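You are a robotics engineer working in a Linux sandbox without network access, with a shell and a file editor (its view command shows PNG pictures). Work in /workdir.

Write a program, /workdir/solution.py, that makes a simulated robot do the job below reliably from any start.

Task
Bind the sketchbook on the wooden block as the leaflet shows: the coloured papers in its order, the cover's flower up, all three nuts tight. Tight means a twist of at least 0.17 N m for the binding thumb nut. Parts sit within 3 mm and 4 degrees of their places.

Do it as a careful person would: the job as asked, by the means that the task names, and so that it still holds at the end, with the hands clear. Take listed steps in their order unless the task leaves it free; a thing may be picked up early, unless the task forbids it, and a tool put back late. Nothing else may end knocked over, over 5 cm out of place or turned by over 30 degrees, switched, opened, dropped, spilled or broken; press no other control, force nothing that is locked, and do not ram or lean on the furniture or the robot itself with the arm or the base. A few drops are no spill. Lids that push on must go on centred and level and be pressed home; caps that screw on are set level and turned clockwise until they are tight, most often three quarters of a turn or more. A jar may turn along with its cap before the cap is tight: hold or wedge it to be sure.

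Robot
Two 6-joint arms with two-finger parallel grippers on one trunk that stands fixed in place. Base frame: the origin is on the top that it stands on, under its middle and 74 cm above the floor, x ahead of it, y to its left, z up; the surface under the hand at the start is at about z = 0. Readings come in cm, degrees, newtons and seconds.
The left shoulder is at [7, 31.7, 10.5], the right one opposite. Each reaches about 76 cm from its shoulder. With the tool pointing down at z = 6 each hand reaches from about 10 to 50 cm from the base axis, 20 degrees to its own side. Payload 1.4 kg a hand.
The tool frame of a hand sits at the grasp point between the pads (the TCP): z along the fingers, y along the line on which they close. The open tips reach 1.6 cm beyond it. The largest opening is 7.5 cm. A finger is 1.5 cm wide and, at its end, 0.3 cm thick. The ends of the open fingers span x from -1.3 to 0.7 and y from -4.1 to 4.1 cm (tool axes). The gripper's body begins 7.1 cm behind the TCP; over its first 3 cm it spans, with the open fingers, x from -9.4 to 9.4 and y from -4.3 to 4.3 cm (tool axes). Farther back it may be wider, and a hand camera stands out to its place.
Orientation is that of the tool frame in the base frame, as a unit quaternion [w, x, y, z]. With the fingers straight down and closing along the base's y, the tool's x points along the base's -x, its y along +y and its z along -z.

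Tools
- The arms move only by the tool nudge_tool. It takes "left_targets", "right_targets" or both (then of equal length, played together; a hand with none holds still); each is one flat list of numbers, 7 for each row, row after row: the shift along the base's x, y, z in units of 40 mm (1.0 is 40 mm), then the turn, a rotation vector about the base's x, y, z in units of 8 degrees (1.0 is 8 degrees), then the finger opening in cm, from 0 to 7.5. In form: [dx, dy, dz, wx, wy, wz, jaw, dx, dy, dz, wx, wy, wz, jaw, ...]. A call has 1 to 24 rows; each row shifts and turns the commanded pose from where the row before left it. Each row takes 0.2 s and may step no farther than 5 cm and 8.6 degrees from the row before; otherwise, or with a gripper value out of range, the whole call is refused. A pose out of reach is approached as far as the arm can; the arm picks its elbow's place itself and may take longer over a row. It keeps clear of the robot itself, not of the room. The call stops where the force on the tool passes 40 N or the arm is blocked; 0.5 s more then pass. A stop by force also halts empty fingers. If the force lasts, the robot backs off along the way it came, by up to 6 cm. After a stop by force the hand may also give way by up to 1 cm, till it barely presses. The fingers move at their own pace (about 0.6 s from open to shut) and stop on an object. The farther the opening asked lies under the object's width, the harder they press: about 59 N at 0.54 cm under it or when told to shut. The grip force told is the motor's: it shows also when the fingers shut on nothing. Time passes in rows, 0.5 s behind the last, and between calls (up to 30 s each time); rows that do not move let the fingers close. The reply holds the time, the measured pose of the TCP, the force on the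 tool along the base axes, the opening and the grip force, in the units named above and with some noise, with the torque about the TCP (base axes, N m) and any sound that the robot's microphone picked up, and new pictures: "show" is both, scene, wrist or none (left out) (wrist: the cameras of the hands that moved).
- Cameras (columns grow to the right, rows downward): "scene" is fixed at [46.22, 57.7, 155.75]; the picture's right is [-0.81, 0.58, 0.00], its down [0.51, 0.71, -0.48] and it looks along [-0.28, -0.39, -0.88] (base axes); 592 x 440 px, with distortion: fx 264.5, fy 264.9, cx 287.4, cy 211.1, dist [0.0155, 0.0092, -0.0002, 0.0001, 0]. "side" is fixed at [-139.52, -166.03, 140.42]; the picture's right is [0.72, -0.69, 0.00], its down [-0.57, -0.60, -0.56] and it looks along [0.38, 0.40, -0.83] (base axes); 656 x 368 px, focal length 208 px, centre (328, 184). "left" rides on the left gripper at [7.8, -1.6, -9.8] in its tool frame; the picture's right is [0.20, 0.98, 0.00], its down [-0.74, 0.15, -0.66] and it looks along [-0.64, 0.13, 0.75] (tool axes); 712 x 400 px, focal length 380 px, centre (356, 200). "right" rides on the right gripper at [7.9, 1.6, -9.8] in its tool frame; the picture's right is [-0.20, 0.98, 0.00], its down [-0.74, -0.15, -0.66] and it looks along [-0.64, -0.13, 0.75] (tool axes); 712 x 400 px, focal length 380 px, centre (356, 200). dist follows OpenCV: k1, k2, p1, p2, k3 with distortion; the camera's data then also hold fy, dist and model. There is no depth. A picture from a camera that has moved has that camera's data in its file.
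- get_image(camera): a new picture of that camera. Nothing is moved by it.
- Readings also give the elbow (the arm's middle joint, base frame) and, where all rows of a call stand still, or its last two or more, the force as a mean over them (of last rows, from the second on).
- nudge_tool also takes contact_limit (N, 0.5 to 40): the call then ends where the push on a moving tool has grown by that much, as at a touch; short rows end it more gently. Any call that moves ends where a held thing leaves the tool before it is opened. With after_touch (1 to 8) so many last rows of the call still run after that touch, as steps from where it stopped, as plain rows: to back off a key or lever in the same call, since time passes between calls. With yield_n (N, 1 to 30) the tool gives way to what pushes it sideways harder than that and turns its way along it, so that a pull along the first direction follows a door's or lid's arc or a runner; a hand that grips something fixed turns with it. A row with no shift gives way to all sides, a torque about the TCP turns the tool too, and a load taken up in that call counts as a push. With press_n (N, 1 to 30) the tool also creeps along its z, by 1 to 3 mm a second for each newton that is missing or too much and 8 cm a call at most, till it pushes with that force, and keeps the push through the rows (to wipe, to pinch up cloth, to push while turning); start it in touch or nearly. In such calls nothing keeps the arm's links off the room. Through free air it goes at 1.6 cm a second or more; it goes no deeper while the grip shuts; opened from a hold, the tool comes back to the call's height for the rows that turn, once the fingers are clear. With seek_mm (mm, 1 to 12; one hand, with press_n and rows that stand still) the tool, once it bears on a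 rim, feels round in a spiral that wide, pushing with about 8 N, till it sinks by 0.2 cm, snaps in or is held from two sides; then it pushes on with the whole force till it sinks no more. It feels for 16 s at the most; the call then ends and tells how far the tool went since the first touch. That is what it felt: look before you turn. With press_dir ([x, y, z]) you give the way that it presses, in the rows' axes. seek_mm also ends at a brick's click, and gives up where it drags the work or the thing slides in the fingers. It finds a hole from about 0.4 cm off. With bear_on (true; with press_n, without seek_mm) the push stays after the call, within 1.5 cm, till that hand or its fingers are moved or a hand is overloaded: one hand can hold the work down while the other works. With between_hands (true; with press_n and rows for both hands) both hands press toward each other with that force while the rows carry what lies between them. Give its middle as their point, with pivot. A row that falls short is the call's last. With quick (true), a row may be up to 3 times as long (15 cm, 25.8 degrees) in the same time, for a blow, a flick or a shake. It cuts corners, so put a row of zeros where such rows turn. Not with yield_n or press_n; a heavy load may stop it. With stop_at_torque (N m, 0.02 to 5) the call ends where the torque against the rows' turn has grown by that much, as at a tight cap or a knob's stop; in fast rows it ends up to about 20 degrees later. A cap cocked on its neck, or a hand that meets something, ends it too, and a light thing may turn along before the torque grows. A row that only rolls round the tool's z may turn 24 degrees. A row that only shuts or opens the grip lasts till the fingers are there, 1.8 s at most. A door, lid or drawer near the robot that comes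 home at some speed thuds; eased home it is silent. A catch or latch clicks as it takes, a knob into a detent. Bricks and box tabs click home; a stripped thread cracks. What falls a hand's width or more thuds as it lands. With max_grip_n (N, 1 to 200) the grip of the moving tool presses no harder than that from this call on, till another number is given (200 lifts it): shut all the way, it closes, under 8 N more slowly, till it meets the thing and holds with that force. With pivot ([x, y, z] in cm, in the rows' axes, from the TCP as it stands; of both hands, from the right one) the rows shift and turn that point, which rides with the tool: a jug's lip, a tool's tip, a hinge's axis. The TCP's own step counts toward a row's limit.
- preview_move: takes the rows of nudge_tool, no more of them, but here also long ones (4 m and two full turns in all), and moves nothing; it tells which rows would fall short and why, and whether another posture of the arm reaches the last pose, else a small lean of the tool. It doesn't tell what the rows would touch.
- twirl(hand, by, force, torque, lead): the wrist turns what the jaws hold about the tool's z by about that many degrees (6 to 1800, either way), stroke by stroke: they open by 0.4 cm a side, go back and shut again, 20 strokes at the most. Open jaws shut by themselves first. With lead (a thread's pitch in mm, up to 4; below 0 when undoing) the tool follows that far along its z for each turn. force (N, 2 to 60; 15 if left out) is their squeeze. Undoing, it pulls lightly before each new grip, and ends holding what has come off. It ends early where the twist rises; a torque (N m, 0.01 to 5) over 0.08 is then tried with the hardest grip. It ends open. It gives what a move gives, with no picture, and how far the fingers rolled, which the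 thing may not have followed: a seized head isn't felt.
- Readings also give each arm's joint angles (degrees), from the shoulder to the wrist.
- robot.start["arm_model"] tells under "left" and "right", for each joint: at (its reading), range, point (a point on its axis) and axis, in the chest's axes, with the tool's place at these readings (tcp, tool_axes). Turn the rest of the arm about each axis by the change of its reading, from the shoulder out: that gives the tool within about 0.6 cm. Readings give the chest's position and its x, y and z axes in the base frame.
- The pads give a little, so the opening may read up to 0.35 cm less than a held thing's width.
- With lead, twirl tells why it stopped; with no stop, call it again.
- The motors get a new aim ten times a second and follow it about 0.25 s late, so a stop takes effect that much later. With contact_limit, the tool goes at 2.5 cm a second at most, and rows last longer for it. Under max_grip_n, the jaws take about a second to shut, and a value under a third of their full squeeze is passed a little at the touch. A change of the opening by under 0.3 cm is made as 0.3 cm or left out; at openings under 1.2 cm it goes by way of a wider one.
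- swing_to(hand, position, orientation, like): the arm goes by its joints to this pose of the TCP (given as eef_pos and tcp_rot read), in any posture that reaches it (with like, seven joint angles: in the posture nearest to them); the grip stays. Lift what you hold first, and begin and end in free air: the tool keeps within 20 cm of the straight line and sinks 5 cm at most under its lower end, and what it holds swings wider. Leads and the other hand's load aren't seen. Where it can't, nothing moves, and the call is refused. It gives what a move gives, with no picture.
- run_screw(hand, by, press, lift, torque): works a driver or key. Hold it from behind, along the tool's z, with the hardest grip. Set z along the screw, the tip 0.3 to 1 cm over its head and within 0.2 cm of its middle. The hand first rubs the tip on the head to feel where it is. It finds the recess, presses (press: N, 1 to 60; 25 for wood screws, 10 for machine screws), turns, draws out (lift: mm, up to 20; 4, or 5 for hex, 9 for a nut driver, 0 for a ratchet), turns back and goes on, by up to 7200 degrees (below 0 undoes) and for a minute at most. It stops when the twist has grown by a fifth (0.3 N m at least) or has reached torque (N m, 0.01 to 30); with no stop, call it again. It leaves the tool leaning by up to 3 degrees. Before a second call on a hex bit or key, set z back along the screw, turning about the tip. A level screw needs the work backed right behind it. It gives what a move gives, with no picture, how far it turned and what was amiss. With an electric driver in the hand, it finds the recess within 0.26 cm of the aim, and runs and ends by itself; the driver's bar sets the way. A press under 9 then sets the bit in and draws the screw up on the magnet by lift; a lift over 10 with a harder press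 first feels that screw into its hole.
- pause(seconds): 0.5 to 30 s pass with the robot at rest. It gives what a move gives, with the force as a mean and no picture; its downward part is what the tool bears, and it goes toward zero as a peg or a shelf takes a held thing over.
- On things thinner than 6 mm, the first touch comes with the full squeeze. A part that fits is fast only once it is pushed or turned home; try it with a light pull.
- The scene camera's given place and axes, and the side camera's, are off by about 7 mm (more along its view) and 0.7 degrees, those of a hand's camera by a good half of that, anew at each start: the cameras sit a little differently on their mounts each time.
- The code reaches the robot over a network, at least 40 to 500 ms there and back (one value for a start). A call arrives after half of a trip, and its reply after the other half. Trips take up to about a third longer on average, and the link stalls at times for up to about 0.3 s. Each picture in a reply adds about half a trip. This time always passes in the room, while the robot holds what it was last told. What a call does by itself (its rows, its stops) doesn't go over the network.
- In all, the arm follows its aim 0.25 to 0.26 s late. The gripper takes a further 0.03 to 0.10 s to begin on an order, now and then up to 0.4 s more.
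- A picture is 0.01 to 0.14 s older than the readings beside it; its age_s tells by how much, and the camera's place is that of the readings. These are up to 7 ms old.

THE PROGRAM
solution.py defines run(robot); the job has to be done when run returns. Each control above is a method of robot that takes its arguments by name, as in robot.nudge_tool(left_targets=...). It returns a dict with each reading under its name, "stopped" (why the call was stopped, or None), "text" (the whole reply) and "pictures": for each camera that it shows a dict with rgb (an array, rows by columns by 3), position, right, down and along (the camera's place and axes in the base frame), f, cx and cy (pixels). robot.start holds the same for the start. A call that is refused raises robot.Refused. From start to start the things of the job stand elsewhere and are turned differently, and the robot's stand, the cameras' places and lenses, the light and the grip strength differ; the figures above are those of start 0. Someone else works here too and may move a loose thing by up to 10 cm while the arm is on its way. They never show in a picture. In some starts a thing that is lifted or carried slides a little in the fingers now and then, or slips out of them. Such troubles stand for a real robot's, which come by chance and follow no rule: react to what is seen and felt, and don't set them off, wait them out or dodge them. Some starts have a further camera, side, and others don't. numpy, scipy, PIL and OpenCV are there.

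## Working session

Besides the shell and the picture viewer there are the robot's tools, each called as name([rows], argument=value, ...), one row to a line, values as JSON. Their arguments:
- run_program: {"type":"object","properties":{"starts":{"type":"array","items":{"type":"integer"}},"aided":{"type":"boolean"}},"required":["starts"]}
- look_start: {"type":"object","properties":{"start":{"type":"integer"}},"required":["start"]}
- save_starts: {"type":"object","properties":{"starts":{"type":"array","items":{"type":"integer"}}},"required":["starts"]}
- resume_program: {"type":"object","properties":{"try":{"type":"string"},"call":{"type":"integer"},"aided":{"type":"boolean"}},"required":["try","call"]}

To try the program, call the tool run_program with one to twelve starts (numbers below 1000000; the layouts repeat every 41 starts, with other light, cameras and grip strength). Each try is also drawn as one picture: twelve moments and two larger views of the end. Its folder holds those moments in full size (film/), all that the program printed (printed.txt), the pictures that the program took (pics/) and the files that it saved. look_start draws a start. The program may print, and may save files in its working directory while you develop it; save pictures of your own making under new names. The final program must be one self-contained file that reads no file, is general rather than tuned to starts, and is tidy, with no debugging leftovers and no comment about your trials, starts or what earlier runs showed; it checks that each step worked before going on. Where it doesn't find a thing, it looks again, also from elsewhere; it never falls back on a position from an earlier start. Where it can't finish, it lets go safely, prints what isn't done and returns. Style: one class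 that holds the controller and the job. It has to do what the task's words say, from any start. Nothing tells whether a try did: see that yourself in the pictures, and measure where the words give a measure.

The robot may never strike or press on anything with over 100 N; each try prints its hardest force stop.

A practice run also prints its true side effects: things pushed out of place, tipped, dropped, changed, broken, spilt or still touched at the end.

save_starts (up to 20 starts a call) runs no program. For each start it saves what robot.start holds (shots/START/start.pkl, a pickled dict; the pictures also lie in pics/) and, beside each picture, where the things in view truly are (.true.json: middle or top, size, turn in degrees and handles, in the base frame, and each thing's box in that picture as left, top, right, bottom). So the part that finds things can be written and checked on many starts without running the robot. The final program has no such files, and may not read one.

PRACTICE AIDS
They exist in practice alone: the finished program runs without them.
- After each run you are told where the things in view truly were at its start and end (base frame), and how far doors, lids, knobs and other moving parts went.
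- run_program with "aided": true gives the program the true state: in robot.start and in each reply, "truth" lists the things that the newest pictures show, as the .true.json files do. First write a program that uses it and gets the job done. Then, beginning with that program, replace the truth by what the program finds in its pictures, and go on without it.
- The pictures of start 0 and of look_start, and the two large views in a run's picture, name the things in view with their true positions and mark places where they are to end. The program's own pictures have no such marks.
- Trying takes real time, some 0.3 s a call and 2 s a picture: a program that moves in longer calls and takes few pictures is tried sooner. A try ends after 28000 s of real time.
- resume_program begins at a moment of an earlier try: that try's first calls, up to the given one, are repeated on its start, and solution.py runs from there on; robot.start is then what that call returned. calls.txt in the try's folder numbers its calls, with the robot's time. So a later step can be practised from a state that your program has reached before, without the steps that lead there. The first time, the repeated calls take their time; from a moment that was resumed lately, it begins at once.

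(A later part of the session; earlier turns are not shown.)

run_program(starts=[153,154,155,156,157,158,159,160,161,162,163,164])

```text
start 153: the program ran to its end; ended at 1740 s after 1144 calls; force stops 0; side effects: none; picture: runs/040_start153/film.png
truly, at the start (base frame, cm): post bar middle [22.2, 67.9, 3.5], turned 143.0 degrees; back cover middle [37.8, 13.5, 6.8], turned 90.0 degrees; white paper block middle [41.8, 64.5, 6.8], turned 90.0 degrees; yellow paper block middle [45.8, 13.5, 6.8], turned 90.0 degrees; pink paper block middle [45.8, 64.5, 6.8], turned 90.0 degrees; blue paper block middle [33.8, 13.5, 6.8], turned 90.0 degrees; green paper block middle [37.8, 64.5, 6.8], turned 90.0 degrees; brown paper block middle [41.8, 13.5, 6.8], turned 90.0 degrees; front cover middle [33.8, 64.5, 6.8], turned 90.0 degrees; spine strip middle [25.5, 12.0, 2.2], turned -90.0 degrees; binding thumb nut middle [21.3, 52.0, 1.5], turned -170.0 degrees; binding thumb nut middle [18.7, 33.4, 0.6], turned -105.0 degrees; yellow t-shirt middle [43.7, -16.0, 2.2], its own corners (two of the hem, then the upper outer ends) [[38.7, -18.3, 0.3], [44.1, -15.4, 0.2], [46.9, -22.2, 0.1], [39.3, -4.5, 0.1]], the middle of its top edge [48.2, -12.5, 0.2], 22% lying open; bookbinding board middle [35.0, 39.0, 2.0], turned -90.0 degrees; binding block middle [41.0, 39.0, 3.4], turned -90.0 degrees
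truly, at the end (base frame, cm): back cover middle [38.9, 38.8, 6.1], turned 90.0 degrees; white paper block middle [38.9, 38.9, 6.4], turned -90.0 degrees; yellow paper block middle [38.9, 38.9, 6.9], turned 89.0 degrees; pink paper block middle [38.9, 38.9, 7.4], turned -91.0 degrees; blue paper block middle [38.9, 38.9, 7.8], turned 89.0 degrees; brown paper block middle [38.9, 39.0, 8.8], turned 89.0 degrees; front cover middle [38.9, 39.0, 9.2], turned -91.0 degrees; spine strip middle [43.7, 38.9, 9.6], turned 89.0 degrees; binding thumb nut middle [43.8, 44.1, 10.4], turned -14.0 degrees; binding thumb nut middle [43.7, 33.7, 10.4], turned 178.0 degrees; binding thumb nut middle [43.7, 38.9, 10.4], turned -112.0 degrees; yellow t-shirt middle [43.7, -16.0, 2.2], its own corners (two of the hem, then the upper outer ends) [[38.7, -18.3, 0.3], [44.1, -15.4, 0.2], [46.9, -22.2, 0.1], [39.3, -4.5, 0.1]], the middle of its top edge [48.2, -12.5, 0.2], 22% lying open; bookbinding board middle [35.0, 39.0, 2.0], turned -90.0 degrees; binding block middle [41.0, 39.0, 3.4], turned -90.0 degrees
Trouble: the blue paper did not slip into its place.
Trouble: the brown paper did not slip into its place.

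start 154: the program ran to its end; ended at 1750 s after 1054 calls; force stops 0; side effects: none; picture: runs/040_start154/film.png
truly, at the start (base frame, cm): post bar middle [26.6, 41.6, 3.5], turned -35.0 degrees; back cover middle [37.8, 8.5, 6.8], turned 90.0 degrees; white paper block middle [41.8, 59.5, 6.8], turned 90.0 degrees; pink paper block middle [45.8, 59.5, 6.8], turned 90.0 degrees; blue paper block middle [33.8, 8.5, 6.8], turned 90.0 degrees; green paper block middle [37.8, 59.5, 6.8], turned 90.0 degrees; brown paper block middle [41.8, 8.5, 6.8], turned 90.0 degrees; front cover middle [33.8, 59.5, 6.8], turned 90.0 degrees; spine strip middle [25.5, 7.0, 2.2], turned -90.0 degrees; binding thumb nut middle [44.7, 49.0, 1.5], turned 164.0 degrees; binding thumb nut middle [19.0, 32.6, 0.8], turned -66.0 degrees; binding thumb nut middle [37.4, 46.8, 1.5], turned -72.0 degrees; yellow t-shirt middle [43.7, -21.0, 2.2], its own corners (two of the hem, then the upper outer ends) [[38.7, -23.3, 0.3], [44.1, -20.4, 0.2], [46.9, -27.2, 0.1], [39.3, -9.5, 0.1]], the middle of its top edge [48.2, -17.5, 0.2], 22% lying open; bookbinding board middle [35.0, 34.0, 2.0], turned -90.0 degrees; binding block middle [41.0, 34.0, 3.4], turned -90.0 degrees
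truly, at the end (base frame, cm): post bar middle [43.7, 34.0, 8.1], turned -91.0 degrees; white paper block middle [38.9, 34.0, 6.4], turned -90.0 degrees; pink paper block middle [38.9, 34.0, 7.4], turned -90.0 degrees; green paper block middle [38.9, 34.0, 8.3], turned -91.0 degrees; front cover middle [39.0, 34.0, 9.2], turned -91.0 degrees; spine strip middle [43.7, 34.1, 9.6], turned 89.0 degrees; binding thumb nut middle [43.8, 39.2, 10.4], turned -49.0 degrees; binding thumb nut middle [43.7, 28.8, 10.4], turned 179.0 degrees; binding thumb nut middle [43.8, 34.0, 10.4], turned -2.0 degrees; yellow t-shirt middle [43.7, -21.0, 2.2], its own corners (two of the hem, then the upper outer ends) [[38.7, -23.3, 0.3], [44.1, -20.4, 0.2], [46.9, -27.2, 0.1], [39.3, -9.5, 0.1]], the middle of its top edge [48.2, -17.5, 0.2], 22% lying open; bookbinding board middle [35.0, 34.0, 2.0], turned -90.0 degrees; binding block middle [41.0, 34.0, 3.4], turned -90.0 degrees

start 155: the program ran to its end; ended at 1782 s after 1043 calls; force stops 0; side effects: none; picture: runs/040_start155/film.png
truly, at the start (base frame, cm): post bar middle [22.4, 68.7, 3.5], turned 4.0 degrees; back cover middle [37.8, 8.5, 6.8], turned 90.0 degrees; white paper block middle [41.8, 59.5, 6.8], turned 90.0 degrees; yellow paper block middle [45.8, 8.5, 6.8], turned 90.0 degrees; pink paper block middle [45.8, 59.5, 6.8], turned 90.0 degrees; blue paper block middle [33.8, 8.5, 6.8], turned 90.0 degrees; green paper block middle [37.8, 59.5, 6.8], turned 90.0 degrees; brown paper block middle [41.8, 8.5, 6.8], turned 90.0 degrees; front cover middle [33.8, 59.5, 6.8], turned 90.0 degrees; spine strip middle [25.5, 7.0, 2.2], turned -90.0 degrees; binding thumb nut middle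 [27.0, 41.9, 1.5], turned -158.0 degrees; yellow t-shirt middle [43.7, -21.0, 2.2], its own corners (two of the hem, then the upper outer ends) [[38.7, -23.3, 0.3], [44.1, -20.4, 0.2], [46.9, -27.2, 0.1], [39.3, -9.5, 0.1]], the middle of its top edge [48.2, -17.5, 0.2], 22% lying open; bookbinding board middle [35.0, 34.0, 2.0], turned -90.0 degrees; binding block middle [41.0, 34.0, 3.4], turned -90.0 degrees
truly, at the end (base frame, cm): back cover middle [38.9, 34.0, 6.1], turned 90.0 degrees; pink paper block middle [38.9, 34.1, 7.4], turned -91.0 degrees; brown paper block middle [39.0, 34.1, 8.8], turned 89.0 degrees; front cover middle [39.0, 34.1, 9.2], turned -91.0 degrees; spine strip middle [43.8, 34.1, 9.6], turned 89.0 degrees; binding thumb nut middle [43.8, 34.0, 10.4], turned -91.0 degrees; binding thumb nut middle [43.7, 28.8, 10.4], turned 99.0 degrees; binding thumb nut middle [43.8, 39.2, 10.4], turned -31.0 degrees; yellow t-shirt middle [43.7, -21.0, 2.2], its own corners (two of the hem, then the upper outer ends) [[38.7, -23.3, 0.3], [44.1, -20.4, 0.2], [46.9, -27.2, 0.1], [39.3, -9.5, 0.1]], the middle of its top edge [48.2, -17.5, 0.2], 22% lying open; bookbinding board middle [35.0, 34.0, 2.0], turned -90.0 degrees; binding block middle [41.0, 34.0, 3.4], turned -90.0 degrees

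start 156: the program ran to its end; ended at 2259 s after 1184 calls; force stops 0; side effects: none; picture: runs/040_start156/film.png
truly, at the start (base frame, cm): post bar middle [20.7, 64.7, 3.5], turned -16.0 degrees; back cover middle [37.8, 8.5, 6.8], turned 90.0 degrees; white paper block middle [41.8, 59.5, 6.8], turned 90.0 degrees; pink paper block middle [45.8, 59.5, 6.8], turned 90.0 degrees; blue paper block middle [33.8, 8.5, 6.8], turned 90.0 degrees; green paper block middle [37.8, 59.5, 6.8], turned 90.0 degrees; brown paper block middle [41.8, 8.5, 6.8], turned 90.0 degrees; front cover middle [33.8, 59.5, 6.8], turned 90.0 degrees; spine strip middle [25.5, 7.0, 2.2], turned -90.0 degrees; yellow t-shirt middle [43.7, -21.0, 2.2], its own corners (two of the hem, then the upper outer ends) [[38.7, -23.3, 0.3], [44.1, -20.4, 0.2], [46.9, -27.2, 0.1], [39.3, -9.5, 0.1]], the middle of its top edge [48.2, -17.5, 0.2], 22% lying open; bookbinding board middle [35.0, 34.0, 2.0], turned -90.0 degrees; binding block middle [41.0, 34.0, 3.4], turned -90.0 degrees
truly, at the end (base frame, cm): front cover middle [39.0, 33.9, 9.3], turned -90.0 degrees; yellow t-shirt middle [43.7, -21.0, 2.2], its own corners (two of the hem, then the upper outer ends) [[38.7, -23.3, 0.3], [44.1, -20.4, 0.2], [46.9, -27.2, 0.1], [39.3, -9.5, 0.1]], the middle of its top edge [48.2, -17.5, 0.2], 22% lying open; bookbinding board middle [35.0, 34.0, 2.0], turned -90.0 degrees; binding block middle [41.0, 34.0, 3.4], turned -90.0 degrees
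Trouble: there is no way to grasp the nut 3.
Trouble: the nut 3 was not found.
Trouble: the nut 3 was not found.
Trouble: the nut 3 was not found.
Trouble: the nut 3 was not found.
Trouble: the nut 3 was not found.
Trouble: the nut 3 was not found.
Trouble: the nut 3 was not found.
Stopped, as the nut 3 was not found. Not done: nut 3, running down nut 3, tightening nut 1, tightening nut 2, tightening nut 3.

start 157: the program ran to its end; ended at 1747 s after 1018 calls; force stops 0; side effects: none; picture: runs/040_start157/film.png
truly, at the start (base frame, cm): post bar middle [21.0, 57.1, 3.5], turned 68.0 degrees; back cover middle [37.8, 8.5, 6.8], turned 90.0 degrees; white paper block middle [41.8, 59.5, 6.8], turned 90.0 degrees; yellow paper block middle [45.8, 8.5, 6.8], turned 90.0 degrees; pink paper block middle [45.8, 59.5, 6.8], turned 90.0 degrees; blue paper block middle [33.8, 8.5, 6.8], turned 90.0 degrees; green paper block middle [37.8, 59.5, 6.8], turned 90.0 degrees; brown paper block middle [41.8, 8.5, 6.8], turned 90.0 degrees; front cover middle [33.8, 59.5, 6.8], turned 90.0 degrees; spine strip middle [25.5, 7.0, 2.2], turned -90.0 degrees; binding thumb nut middle [27.8, 29.8, 1.5], turned 3.0 degrees; binding thumb nut middle [16.5, 20.6, 0.6], turned -151.0 degrees; binding thumb nut middle [31.0, 43.7, 1.5], turned -4.0 degrees; yellow t-shirt middle [43.7, -21.0, 2.2], its own corners (two of the hem, then the upper outer ends) [[38.7, -23.3, 0.3], [44.1, -20.4, 0.2], [46.9, -27.2, 0.1], [39.3, -9.5, 0.1]], the middle of its top edge [48.2, -17.5, 0.2], 22% lying open; bookbinding board middle [35.0, 34.0, 2.0], turned -90.0 degrees; binding block middle [41.0, 34.0, 3.4], turned -90.0 degrees
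truly, at the end (base frame, cm): back cover middle [38.9, 34.0, 6.1], turned 90.0 degrees; white paper block middle [38.9, 34.0, 6.4], turned -90.0 degrees; yellow paper block middle [38.9, 34.1, 6.9], turned 89.0 degrees; pink paper block middle [38.9, 34.1, 7.3], turned -91.0 degrees; blue paper block middle [38.9, 34.1, 7.8], turned 89.0 degrees; green paper block middle [38.9, 34.1, 8.3], turned -91.0 degrees; brown paper block middle [38.9, 34.2, 8.8], turned 89.0 degrees; front cover middle [38.9, 34.2, 9.2], turned -91.0 degrees; spine strip middle [43.7, 34.1, 9.6], turned 89.0 degrees; binding thumb nut middle [43.7, 28.9, 10.4], turned -156.0 degrees; binding thumb nut middle [43.8, 39.3, 10.4], turned 53.0 degrees; binding thumb nut middle [43.8, 34.1, 10.4], turned 153.0 degrees; yellow t-shirt middle [43.7, -21.0, 2.2], its own corners (two of the hem, then the upper outer ends) [[38.7, -23.3, 0.3], [44.1, -20.4, 0.2], [46.9, -27.2, 0.1], [39.3, -9.5, 0.1]], the middle of its top edge [48.2, -17.5, 0.2], 22% lying open; bookbinding board middle [35.0, 34.0, 2.0], turned -90.0 degrees; binding block middle [41.0, 34.0, 3.4], turned -90.0 degrees

start 158: the program ran to its end; ended at 1739 s after 1110 calls; force stops 0; side effects: none; picture: runs/040_start158/film.png
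truly, at the start (base frame, cm): post bar middle [25.5, 43.2, 3.5], turned 98.0 degrees; back cover middle [37.8, 8.5, 6.8], turned 90.0 degrees; white paper block middle [41.8, 59.5, 6.8], turned 90.0 degrees; yellow paper block middle [45.8, 8.5, 6.8], turned 90.0 degrees; pink paper block middle [45.8, 59.5, 6.8], turned 90.0 degrees; blue paper block middle [33.8, 8.5, 6.8], turned 90.0 degrees; green paper block middle [37.8, 59.5, 6.8], turned 90.0 degrees; brown paper block middle [41.8, 8.5, 6.8], turned 90.0 degrees; front cover middle [33.8, 59.5, 6.8], turned 90.0 degrees; spine strip middle [25.5, 7.0, 2.2], turned -90.0 degrees; yellow t-shirt middle [43.7, -21.0, 2.2], its own corners (two of the hem, then the upper outer ends) [[38.7, -23.3, 0.3], [44.1, -20.4, 0.2], [46.9, -27.2, 0.1], [39.3, -9.5, 0.1]], the middle of its top edge [48.2, -17.5, 0.2], 22% lying open; bookbinding board middle [35.0, 34.0, 2.0], turned -90.0 degrees; binding block middle [41.0, 34.0, 3.4], turned -90.0 degrees
truly, at the end (base frame, cm): front cover middle [38.9, 34.0, 9.2], turned -91.0 degrees; spine strip middle [43.8, 34.0, 9.6], turned 89.0 degrees; binding thumb nut middle [43.7, 28.8, 10.4], turned 71.0 degrees; binding thumb nut middle [43.7, 34.0, 10.4], turned 155.0 degrees; binding thumb nut middle [43.8, 39.2, 10.4], turned 31.0 degrees; yellow t-shirt middle [43.7, -21.0, 2.2], its own corners (two of the hem, then the upper outer ends) [[38.7, -23.3, 0.3], [44.1, -20.4, 0.2], [46.9, -27.2, 0.1], [39.3, -9.5, 0.1]], the middle of its top edge [48.2, -17.5, 0.2], 22% lying open; bookbinding board middle [35.0, 34.0, 2.0], turned -90.0 degrees; binding block middle [41.0, 34.0, 3.4], turned -90.0 degrees

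start 159: the program ran to its end; ended at 1713 s after 1104 calls; force stops 0; side effects: none; picture: runs/040_start159/film.png
truly, at the start (base frame, cm): post bar middle [23.9, 68.4, 3.5], turned -81.0 degrees; back cover middle [37.8, 8.5, 6.8], turned 90.0 degrees; white paper block middle [41.8, 59.5, 6.8], turned 90.0 degrees; yellow paper block middle [45.8, 8.5, 6.8], turned 90.0 degrees; pink paper block middle [45.8, 59.5, 6.8], turned 90.0 degrees; blue paper block middle [33.8, 8.5, 6.8], turned 90.0 degrees; green paper block middle [37.8, 59.5, 6.8], turned 90.0 degrees; brown paper block middle [41.8, 8.5, 6.8], turned 90.0 degrees; front cover middle [33.8, 59.5, 6.8], turned 90.0 degrees; spine strip middle [25.5, 7.0, 2.2], turned -90.0 degrees; yellow t-shirt middle [43.7, -21.0, 2.2], its own corners (two of the hem, then the upper outer ends) [[38.7, -23.3, 0.3], [44.1, -20.4, 0.2], [46.9, -27.2, 0.1], [39.3, -9.5, 0.1]], the middle of its top edge [48.2, -17.5, 0.2], 22% lying open; bookbinding board middle [35.0, 34.0, 2.0], turned -90.0 degrees; binding block middle [41.0, 34.0, 3.4], turned -90.0 degrees
truly, at the end (base frame, cm): front cover middle [38.9, 33.9, 9.2], turned -91.0 degrees; spine strip middle [43.7, 33.9, 9.6], turned 89.0 degrees; binding thumb nut middle [43.8, 39.1, 10.4], turned 5.0 degrees; binding thumb nut middle [43.7, 28.7, 10.4], turned -46.0 degrees; binding thumb nut middle [43.8, 33.9, 10.4], turned -136.0 degrees; yellow t-shirt middle [43.7, -21.0, 2.2], its own corners (two of the hem, then the upper outer ends) [[38.7, -23.3, 0.3], [44.1, -20.4, 0.2], [46.9, -27.2, 0.1], [39.3, -9.5, 0.1]], the middle of its top edge [48.2, -17.5, 0.2], 22% lying open; bookbinding board middle [35.0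, 34.0, 2.0], turned -90.0 degrees; binding block middle [41.0, 33.9, 3.4], turned -90.0 degrees

start 160: the program ran to its end; ended at 2341 s after 1170 calls; force stops 0; side effects: none; picture: runs/040_start160/film.png
truly, at the start (base frame, cm): post bar middle [21.2, 63.1, 3.5], turned 17.0 degrees; back cover middle [37.8, 8.5, 6.8], turned 90.0 degrees; white paper block middle [41.8, 59.5, 6.8], turned 90.0 degrees; yellow paper block middle [45.8, 8.5, 6.8], turned 90.0 degrees; pink paper block middle [45.8, 59.5, 6.8], turned 90.0 degrees; blue paper block middle [33.8, 8.5, 6.8], turned 90.0 degrees; green paper block middle [37.8, 59.5, 6.8], turned 90.0 degrees; brown paper block middle [41.8, 8.5, 6.8], turned 90.0 degrees; front cover middle [33.8, 59.5, 6.8], turned 90.0 degrees; spine strip middle [25.5, 7.0, 2.2], turned -90.0 degrees; binding thumb nut middle [28.2, 36.6, 1.5], turned -49.0 degrees; yellow t-shirt middle [43.7, -21.0, 2.2], its own corners (two of the hem, then the upper outer ends) [[38.7, -23.3, 0.3], [44.1, -20.4, 0.2], [46.9, -27.2, 0.1], [39.3, -9.5, 0.1]], the middle of its top edge [48.2, -17.5, 0.2], 22% lying open; bookbinding board middle [35.0, 34.0, 2.0], turned -90.0 degrees; binding block middle [41.0, 34.0, 3.4], turned -90.0 degrees
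truly, at the end (base frame, cm): post bar middle [43.7, 34.0, 8.1], turned -91.0 degrees; back cover middle [38.9, 34.0, 6.1], turned 90.0 degrees; white paper block middle [38.9, 34.1, 6.4], turned -90.0 degrees; yellow paper block middle [38.9, 34.0, 6.9], turned 90.0 degrees; pink paper block middle [38.9, 34.0, 7.4], turned -90.0 degrees; blue paper block middle [38.9, 34.0, 7.9], turned 90.0 degrees; green paper block middle [38.9, 34.0, 8.4], turned -90.0 degrees; brown paper block middle [38.9, 34.0, 8.9], turned 89.0 degrees; front cover middle [38.9, 34.0, 9.3], turned -91.0 degrees; spine strip middle [43.8, 34.0, 9.6], turned 89.0 degrees; binding thumb nut middle [50.9, 61.9, 0.8], turned -69.0 degrees; binding thumb nut middle [43.7, 34.0, 10.5], turned -103.0 degrees; binding thumb nut middle [43.8, 39.2, 10.5], turned 78.0 degrees; yellow t-shirt middle [43.7, -21.0, 2.2], its own corners (two of the hem, then the upper outer ends) [[38.7, -23.3, 0.3], [44.1, -20.4, 0.2], [46.9, -27.2, 0.1], [39.3, -9.5, 0.1]], the middle of its top edge [48.2, -17.5, 0.2], 22% lying open; bookbinding board middle [35.0, 34.0, 2.0], turned -90.0 degrees; binding block middle [41.0, 34.0, 3.4], turned -90.0 degrees
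Trouble: the strip slipped out of the left hand.
Trouble: the strip slipped out of the left hand.
Trouble: the nut 3 was not found.
Trouble: the nut 3 was not found.
Trouble: the nut 3 was not found.
Trouble: the nut 3 was not found.
Trouble: the nut 3 was not found.
Trouble: the nut 3 was not found.
Trouble: the nut 3 was not found.
Trouble: the nut 3 was not found.
Stopped, as the nut 3 was not found. Not done: nut 3, running down nut 3, tightening nut 1, tightening nut 2, tightening nut 3.

start 161: the program ran to its end; ended at 1702 s after 1025 calls; force stops 0; side effects: none; picture: runs/040_start161/film.png
truly, at the start (base frame, cm): post bar middle [22.6, 64.2, 3.5], turned -70.0 degrees; back cover middle [32.8, 8.5, 6.8], turned 90.0 degrees; white paper block middle [36.8, 59.5, 6.8], turned 90.0 degrees; yellow paper block middle [40.8, 8.5, 6.8], turned 90.0 degrees; pink paper block middle [40.8, 59.5, 6.8], turned 90.0 degrees; blue paper block middle [28.8, 8.5, 6.8], turned 90.0 degrees; green paper block middle [32.8, 59.5, 6.8], turned 90.0 degrees; brown paper block middle [36.8, 8.5, 6.8], turned 90.0 degrees; front cover middle [28.8, 59.5, 6.8], turned 90.0 degrees; spine strip middle [20.5, 7.0, 2.2], turned -90.0 degrees; binding thumb nut middle [41.5, 45.7, 1.5], turned 78.0 degrees; binding block middle [36.0, 34.0, 3.4], turned -90.0 degrees; yellow t-shirt middle [38.7, -21.0, 2.2], its own corners (two of the hem, then the upper outer ends) [[33.7, -23.3, 0.3], [39.1, -20.4, 0.2], [41.9, -27.2, 0.1], [34.3, -9.5, 0.1]], the middle of its top edge [43.2, -17.5, 0.2], 22% lying open; bookbinding board middle [30.0, 34.0, 2.0], turned -90.0 degrees; bookbinding leaflet middle [57.0, 34.0, 13.3], turned -90.0 degrees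; pantograph kit board middle [37.0, 17.0, -29.4], turned -90.0 degrees
truly, at the end (base frame, cm): post bar middle [38.7, 34.1, 8.1], turned -91.0 degrees; white paper block middle [33.9, 34.1, 6.4], turned -90.0 degrees; blue paper block middle [33.9, 34.1, 7.8], turned 90.0 degrees; green paper block middle [33.9, 34.1, 8.3], turned -91.0 degrees; front cover middle [33.9, 34.2, 9.2], turned -91.0 degrees; spine strip middle [38.8, 34.2, 9.6], turned 89.0 degrees; binding thumb nut middle [38.7, 28.9, 10.4], turned 76.0 degrees; binding thumb nut middle [38.8, 39.3, 10.4], turned 140.0 degrees; binding thumb nut middle [38.7, 34.1, 10.4], turned -78.0 degrees; yellow t-shirt middle [38.7, -21.0, 2.2], its own corners (two of the hem, then the upper outer ends) [[33.7, -23.3, 0.3], [39.1, -20.4, 0.2], [41.9, -27.2, 0.1], [34.3, -9.5, 0.1]], the middle of its top edge [43.2, -17.5, 0.2], 22% lying open; bookbinding board middle [30.0, 34.0, 2.0], turned -90.0 degrees; binding block middle [36.0, 34.1, 3.4], turned -90.0 degrees; bookbinding leaflet middle [57.0, 34.0, 13.3], turned -90.0 degrees
Trouble: no clear way for the right arm.

start 162: the program ran to its end; ended at 1686 s after 1051 calls; force stops 0; side effects: none; picture: runs/040_start162/film.png
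truly, at the start (base frame, cm): post bar middle [20.9, 52.1, 3.5], turned 164.0 degrees; back cover middle [37.8, 8.5, 6.8], turned 90.0 degrees; yellow paper block middle [45.8, 8.5, 6.8], turned 90.0 degrees; pink paper block middle [45.8, 59.5, 6.8], turned 90.0 degrees; blue paper block middle [33.8, 8.5, 6.8], turned 90.0 degrees; green paper block middle [37.8, 59.5, 6.8], turned 90.0 degrees; brown paper block middle [41.8, 8.5, 6.8], turned 90.0 degrees; front cover middle [33.8, 59.5, 6.8], turned 90.0 degrees; spine strip middle [25.5, 7.0, 2.2], turned -90.0 degrees; binding thumb nut middle [32.9, 42.8, 1.5], turned -138.0 degrees; yellow t-shirt middle [43.7, -21.0, 2.2], its own corners (two of the hem, then the upper outer ends) [[38.7, -23.3, 0.3], [44.1, -20.4, 0.2], [46.9, -27.2, 0.1], [39.3, -9.5, 0.1]], the middle of its top edge [48.2, -17.5, 0.2], 22% lying open; bookbinding board middle [35.0, 34.0, 2.0], turned -90.0 degrees; binding block middle [41.0, 34.0, 3.4], turned -90.0 degrees
truly, at the end (base frame, cm): front cover middle [38.9, 34.1, 9.2], turned -91.0 degrees; spine strip middle [43.7, 34.1, 9.6], turned 89.0 degrees; binding thumb nut middle [43.7, 34.1, 10.4], turned 177.0 degrees; binding thumb nut middle [43.7, 28.9, 10.4], turned -14.0 degrees; binding thumb nut middle [43.8, 39.3, 10.4], turned -65.0 degrees; yellow t-shirt middle [43.7, -21.0, 2.2], its own corners (two of the hem, then the upper outer ends) [[38.7, -23.3, 0.3], [44.1, -20.4, 0.2], [46.9, -27.2, 0.1], [39.3, -9.5, 0.1]], the middle of its top edge [48.2, -17.5, 0.2], 22% lying open; bookbinding board middle [35.0, 34.0, 2.0], turned -90.0 degrees; binding block middle [41.0, 34.0, 3.4], turned -90.0 degrees

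start 163: the program ran to its end; ended at 1728 s after 1109 calls; force stops 0; side effects: none; picture: runs/040_start163/film.png
truly, at the start (base frame, cm): post bar middle [23.0, 51.5, 3.5], turned -17.0 degrees; back cover middle [37.8, 8.5, 6.8], turned 90.0 degrees; white paper block middle [41.8, 59.5, 6.8], turned 90.0 degrees; yellow paper block middle [45.8, 8.5, 6.8], turned 90.0 degrees; pink paper block middle [45.8, 59.5, 6.8], turned 90.0 degrees; blue paper block middle [33.8, 8.5, 6.8], turned 90.0 degrees; green paper block middle [37.8, 59.5, 6.8], turned 90.0 degrees; brown paper block middle [41.8, 8.5, 6.8], turned 90.0 degrees; front cover middle [33.8, 59.5, 6.8], turned 90.0 degrees; spine strip middle [25.5, 7.0, 2.2], turned -90.0 degrees; yellow t-shirt middle [43.7, -21.0, 2.2], its own corners (two of the hem, then the upper outer ends) [[38.7, -23.3, 0.3], [44.1, -20.4, 0.2], [46.9, -27.2, 0.1], [39.3, -9.5, 0.1]], the middle of its top edge [48.2, -17.5, 0.2], 22% lying open; bookbinding board middle [35.0, 34.0, 2.0], turned -90.0 degrees; binding block middle [41.0, 34.0, 3.4], turned -90.0 degrees
truly, at the end (base frame, cm): back cover middle [38.9, 33.9, 6.1], turned 90.0 degrees; white paper block middle [38.9, 33.9, 6.4], turned -90.0 degrees; pink paper block middle [38.9, 33.9, 7.4], turned -90.0 degrees; blue paper block middle [38.9, 33.9, 7.8], turned 90.0 degrees; green paper block middle [38.9, 33.9, 8.3], turned -91.0 degrees; front cover middle [38.9, 33.9, 9.2], turned -91.0 degrees; spine strip middle [43.7, 33.9, 9.6], turned 89.0 degrees; binding thumb nut middle [43.8, 33.9, 10.4], turned 0.0 degrees; binding thumb nut middle [43.7, 28.7, 10.4], turned -14.0 degrees; binding thumb nut middle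 [43.8, 39.1, 10.4], turned 173.0 degrees; yellow t-shirt middle [43.7, -21.0, 2.2], its own corners (two of the hem, then the upper outer ends) [[38.7, -23.3, 0.3], [44.1, -20.4, 0.2], [46.9, -27.2, 0.1], [39.3, -9.5, 0.1]], the middle of its top edge [48.2, -17.5, 0.2], 22% lying open; bookbinding board middle [35.0, 34.0, 2.0], turned -90.0 degrees; binding block middle [41.0, 34.0, 3.4], turned -90.0 degrees
Trouble: the left arm fell short.

start 164: the program ran to its end; ended at 1658 s after 1002 calls; force stops 0; side effects: none; picture: runs/040_start164/film.png
truly, at the start (base frame, cm): post bar middle [28.8, 58.7, 3.5], turned 89.0 degrees; back cover middle [37.8, 8.5, 6.8], turned 90.0 degrees; white paper block middle [41.8, 59.5, 6.8], turned 90.0 degrees; yellow paper block middle [45.8, 8.5, 6.8], turned 90.0 degrees; pink paper block middle [45.8, 59.5, 6.8], turned 90.0 degrees; blue paper block middle [33.8, 8.5, 6.8], turned 90.0 degrees; green paper block middle [37.8, 59.5, 6.8], turned 90.0 degrees; brown paper block middle [41.8, 8.5, 6.8], turned 90.0 degrees; front cover middle [33.8, 59.5, 6.8], turned 90.0 degrees; spine strip middle [25.5, 7.0, 2.2], turned -90.0 degrees; binding thumb nut middle [31.4, 24.0, 1.5], turned 145.0 degrees; binding thumb nut middle [25.2, 31.2, 1.5], turned 41.0 degrees; binding thumb nut middle [42.0, 47.4, 1.5], turned 100.0 degrees; yellow t-shirt middle [43.7, -21.0, 2.2], its own corners (two of the hem, then the upper outer ends) [[38.7, -23.3, 0.3], [44.1, -20.4, 0.2], [46.9, -27.2, 0.1], [39.3, -9.5, 0.1]], the middle of its top edge [48.2, -17.5, 0.2], 22% lying open; bookbinding board middle [35.0, 34.0, 2.0], turned -90.0 degrees; binding block middle [41.0, 34.0, 3.4], turned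 -90.0 degrees
truly, at the end (base frame, cm): post bar middle [43.7, 33.9, 8.1], turned 89.0 degrees; back cover middle [38.9, 33.9, 6.1], turned 90.0 degrees; white paper block middle [38.9, 33.9, 6.4], turned -90.0 degrees; yellow paper block middle [38.9, 34.0, 6.9], turned 90.0 degrees; pink paper block middle [38.9, 33.9, 7.3], turned -90.0 degrees; blue paper block middle [39.0, 34.0, 7.8], turned 89.0 degrees; green paper block middle [38.9, 34.0, 8.3], turned -91.0 degrees; brown paper block middle [39.0, 34.0, 8.8], turned 89.0 degrees; front cover middle [38.9, 34.0, 9.2], turned -91.0 degrees; spine strip middle [43.8, 33.9, 9.6], turned 88.0 degrees; binding thumb nut middle [43.8, 33.9, 10.4], turned -154.0 degrees; binding thumb nut middle [43.8, 39.1, 10.4], turned -118.0 degrees; binding thumb nut middle [43.7, 28.7, 10.4], turned -164.0 degrees; yellow t-shirt middle [43.7, -21.0, 2.2], its own corners (two of the hem, then the upper outer ends) [[38.7, -23.3, 0.3], [44.1, -20.4, 0.2], [46.9, -27.2, 0.1], [39.3, -9.5, 0.1]], the middle of its top edge [48.2, -17.5, 0.2], 22% lying open; bookbinding board middle [35.0, 34.0, 2.0], turned -90.0 degrees; binding block middle [41.0, 34.0, 3.4], turned -90.0 degrees
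```

View /workdir/runs/040_start156/film.png

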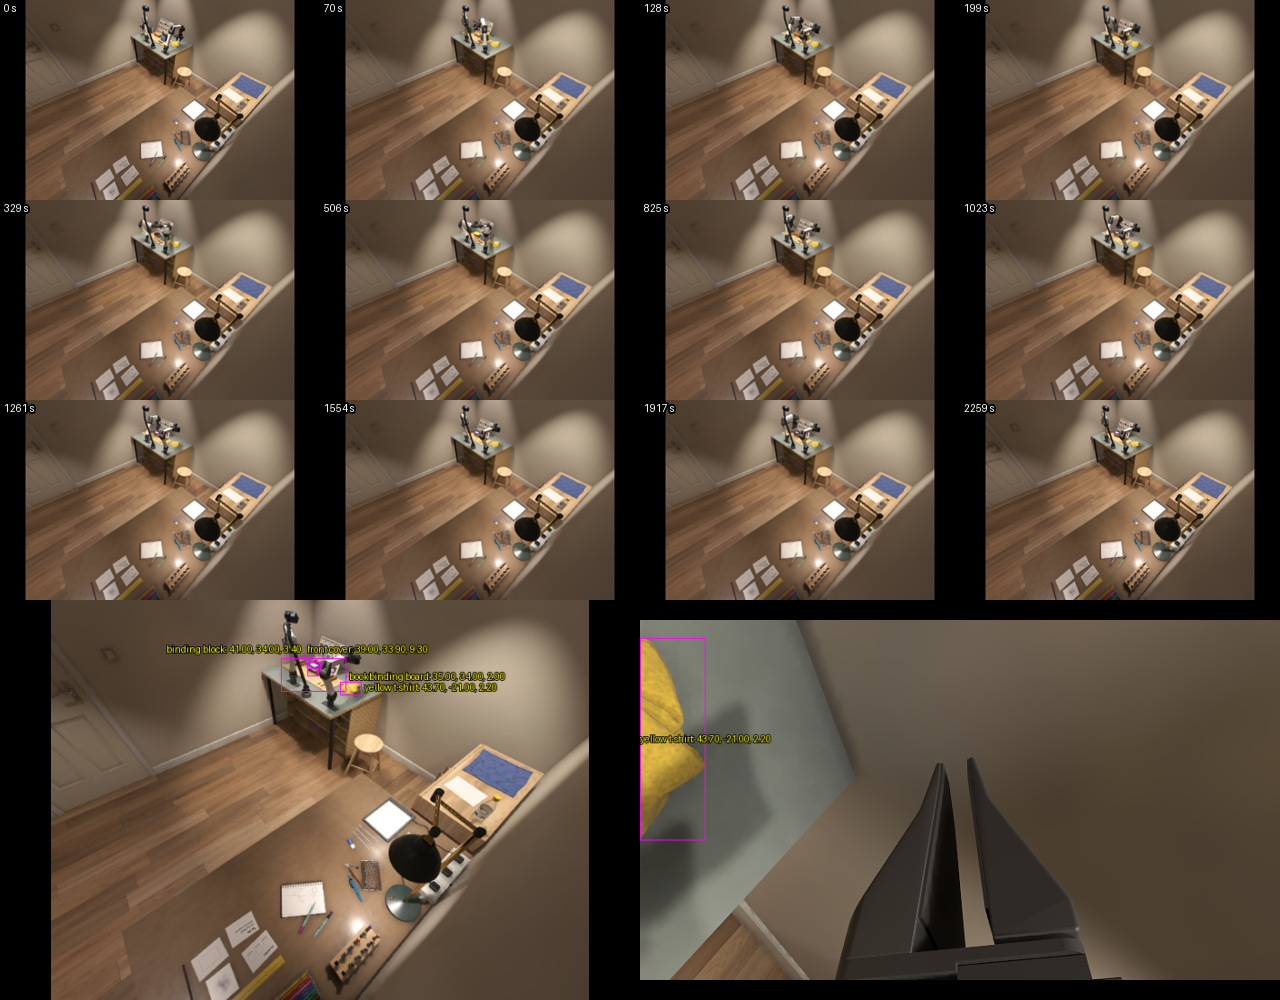

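View /workdir/runs/040_start160/film.png

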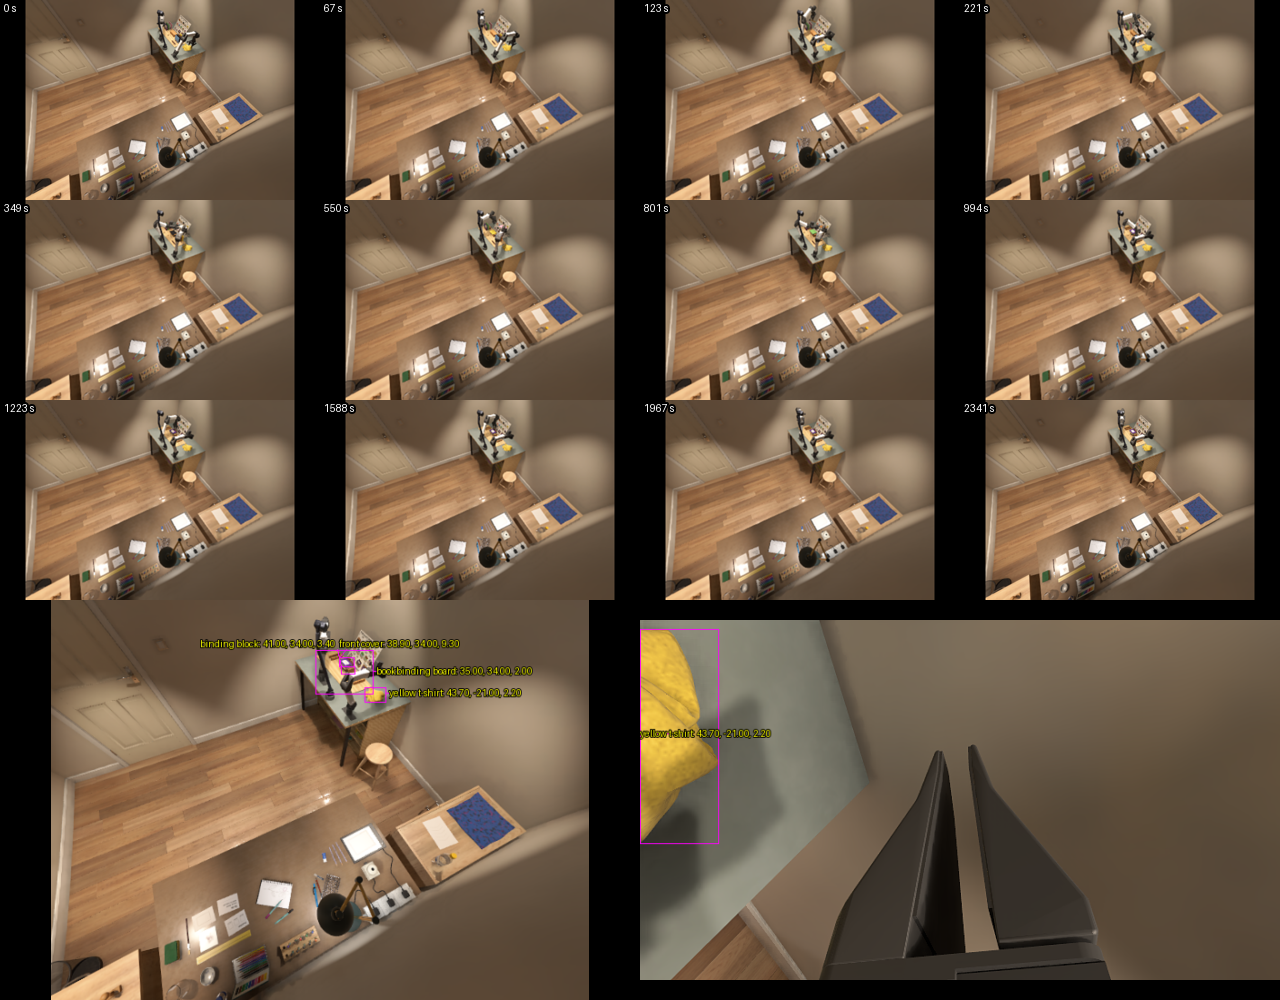

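```bash
cd /workdir && cat rp.py && cat pm.py && cat g1.py && ls runs/040_start156 && cat runs/040_start156/printed.txt | head -20 && ls runs/040_start156/pics | wc -l && wc -l src/*
```

```text
from devtools import *
import json,sys,os,time
class Fk(Fake):
    class Refused(Exception): pass
    def preview_move(s,**k): return {'text':''}
class Replay(Binder):
    def pic(s,n):
        f=glob.glob('runs/%s/pics/%03d_*.png'%(s.run,n))[0]; d=json.load(open(f[:-3]+'json')); d['rgb']=cv2.imread(f)[:,:,::-1].copy(); return d
    def see(s,n,w=7.49,quiet=False):
        s.state['left_width']=w; s.robot.pic=s.pic(n); v=s.snap(LEFT)
        if len(s.mounts[LEFT])<4 and w>7: s.sight_fingers(v)
        c=v.camera; f=s.locate(v); v.n=n
        if not quiet: print(n,'%.2f %d'%(f.share,f.matched),v.located,f6(gap(c,v.camera)))
        s.at(LEFT,v.joints); return v
    def at(s,hand,j):
        T=link_frames(np.array(j,float))[6]; x,y,z,w=Rotation.from_matrix(T[:3,:3]).as_quat()
        s.state[hand+'_eef_pos']=T[:3,3]+FOOT[hand]; s.state[hand+'_tcp_rot']=[w,x,y,z]
    @classmethod
    def make(c,run):
        f='rp_%s.pkl'%run; s=c(Fk({'left_width':7.49,'right_width':1})); s.run=run
        if os.path.exists(f):
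            shapes=s.shapes; s.__dict__.update(pickle.load(open(f,'rb'))); s.shapes=shapes; return s
        s.at(RIGHT,PARKED[RIGHT]); s.opening[RIGHT]=1
        ns=sorted(int(os.path.basename(p).split('_')[0]) for p in glob.glob('runs/%s/pics/*_left.png'%run))
        V=[s.see(n,quiet=True) for n in ns if n][:12] if 0 else [s.see(n,quiet=True) for n in [k for k in ns if k][:12]]
        s.detect(NUTS,V); s.model[RIGHT][:2]=s.model[LEFT][:2]-[0,60]; s.poses['bar']=SEAT
        pickle.dump({k:v for k,v in vars(s).items() if k!='robot'},open(f,'wb')); return s
    def stacked(s,k,strip=False):
        for n in ORDER[:k]: s.poses.pop(n,None)
        top=BLOCK_TOP+sum(map(thickness,ORDER[:k]))
        s.poses['stack']=shift(-2.1,0,(BLOCK_TOP+top)/2); s.shapes['stack']=sheet_shape(top-BLOCK_TOP)
        if strip: s.poses['strip']=shift(2.7,0,9.75)
def tile(s,v,name,pose,shape=None,r=40,step=.12):
    im=overlay(v,shape or s.shapes[name],pose,s.scene([name]),s=4,step=step,mask=False); c=(project(v,pose[None,:3,3])[0]*4).astype(int); r*=4
    im=cv2.copyMakeBorder(im,r,r,r,r,0); return cv2.resize(im[c[1]:c[1]+2*r,c[0]:c[0]+2*r],(280,280))
def sheet(ims,cols=5,f='m.png'):
    ims=ims+[ims[0]*0]*(-len(ims)%cols); cv2.imwrite(f,np.vstack([np.hstack(ims[i:i+cols]) for i in range(0,len(ims),cols)]))
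import sys,glob,cv2,numpy as np
run=sys.argv[1]; ns=sys.argv[2].split(','); cols=int(sys.argv[3]) if len(sys.argv)>3 else 3
w=1425//cols; h=w*400//712; ims=[]
for n in ns:
    f=glob.glob('runs/%s/pics/%03d_*.png'%(run,int(n)))[0]; im=cv2.resize(cv2.imread(f),(w,h),interpolation=cv2.INTER_AREA); cv2.putText(im,n,(5,20),0,.7,(0,0,255),2); ims.append(im)
ims+=[ims[0]*0]*(-len(ims)%cols)
cv2.imwrite('m.png',np.vstack([np.hstack(ims[i:i+cols]) for i in range(0,len(ims),cols)]))
from rp import *
import job
def load(run,n):
    s=Binder(Fk({'left_width':7.49,'right_width':1})); sh=s.shapes
    s.__dict__.update(pickle.load(open('runs/%s/state_%d.pkl'%(run,n),'rb'))); s.robot=Fk({}); s.__class__=Replay
    s.at(RIGHT,PARKED[RIGHT]); s.at(LEFT,PARKED[LEFT]); s.trim={h:np.eye(4) for h in FOOT}
    return s
def M(*x): x=np.array(x,float); x[3:]*=DEG; return motion(x)
if __name__=='__main__':
    s=load('037_start141',39); s.poses['bar']=M(-16.70,23.13,1.71,-82.32,68.01,73.56)
    for cost,g in LOOSE['bar'].moving:
      for yaw in (0,180):
        t=s.poses['bar']@turn(z=yaw)@g
        if t[2,2]>-.6: continue
        J=s.solve(LEFT,[t,shift(0,0,.5)@t,t@shift(0,0,-2.5),t@shift(0,0,-APPROACH),shift(0,0,4)@t])
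        print(yaw,'%.2f'%cost,t[:3,2],t[:3,3],joint_room(J).round(),s.clearance(LEFT,np.nan_to_num(J),2.6,without=['bar']))
calls.txt
film
film.png
pics
printed.txt
solution.py
Trouble: there is no way to grasp the nut 3.
Trouble: the nut 3 was not found.
Trouble: the nut 3 was not found.
Trouble: the nut 3 was not found.
Trouble: the nut 3 was not found.
Trouble: the nut 3 was not found.
Trouble: the nut 3 was not found.
Trouble: the nut 3 was not found.
Stopped, as the nut 3 was not found. Not done: nut 3, running down nut 3, tightening nut 1, tightening nut 2, tightening nut 3.
630
   142 src/a_geometry.py
   310 src/b_vision.py
   312 src/c_world.py
   400 src/d_control.py
   879 src/e_job.py
  2043 total
```

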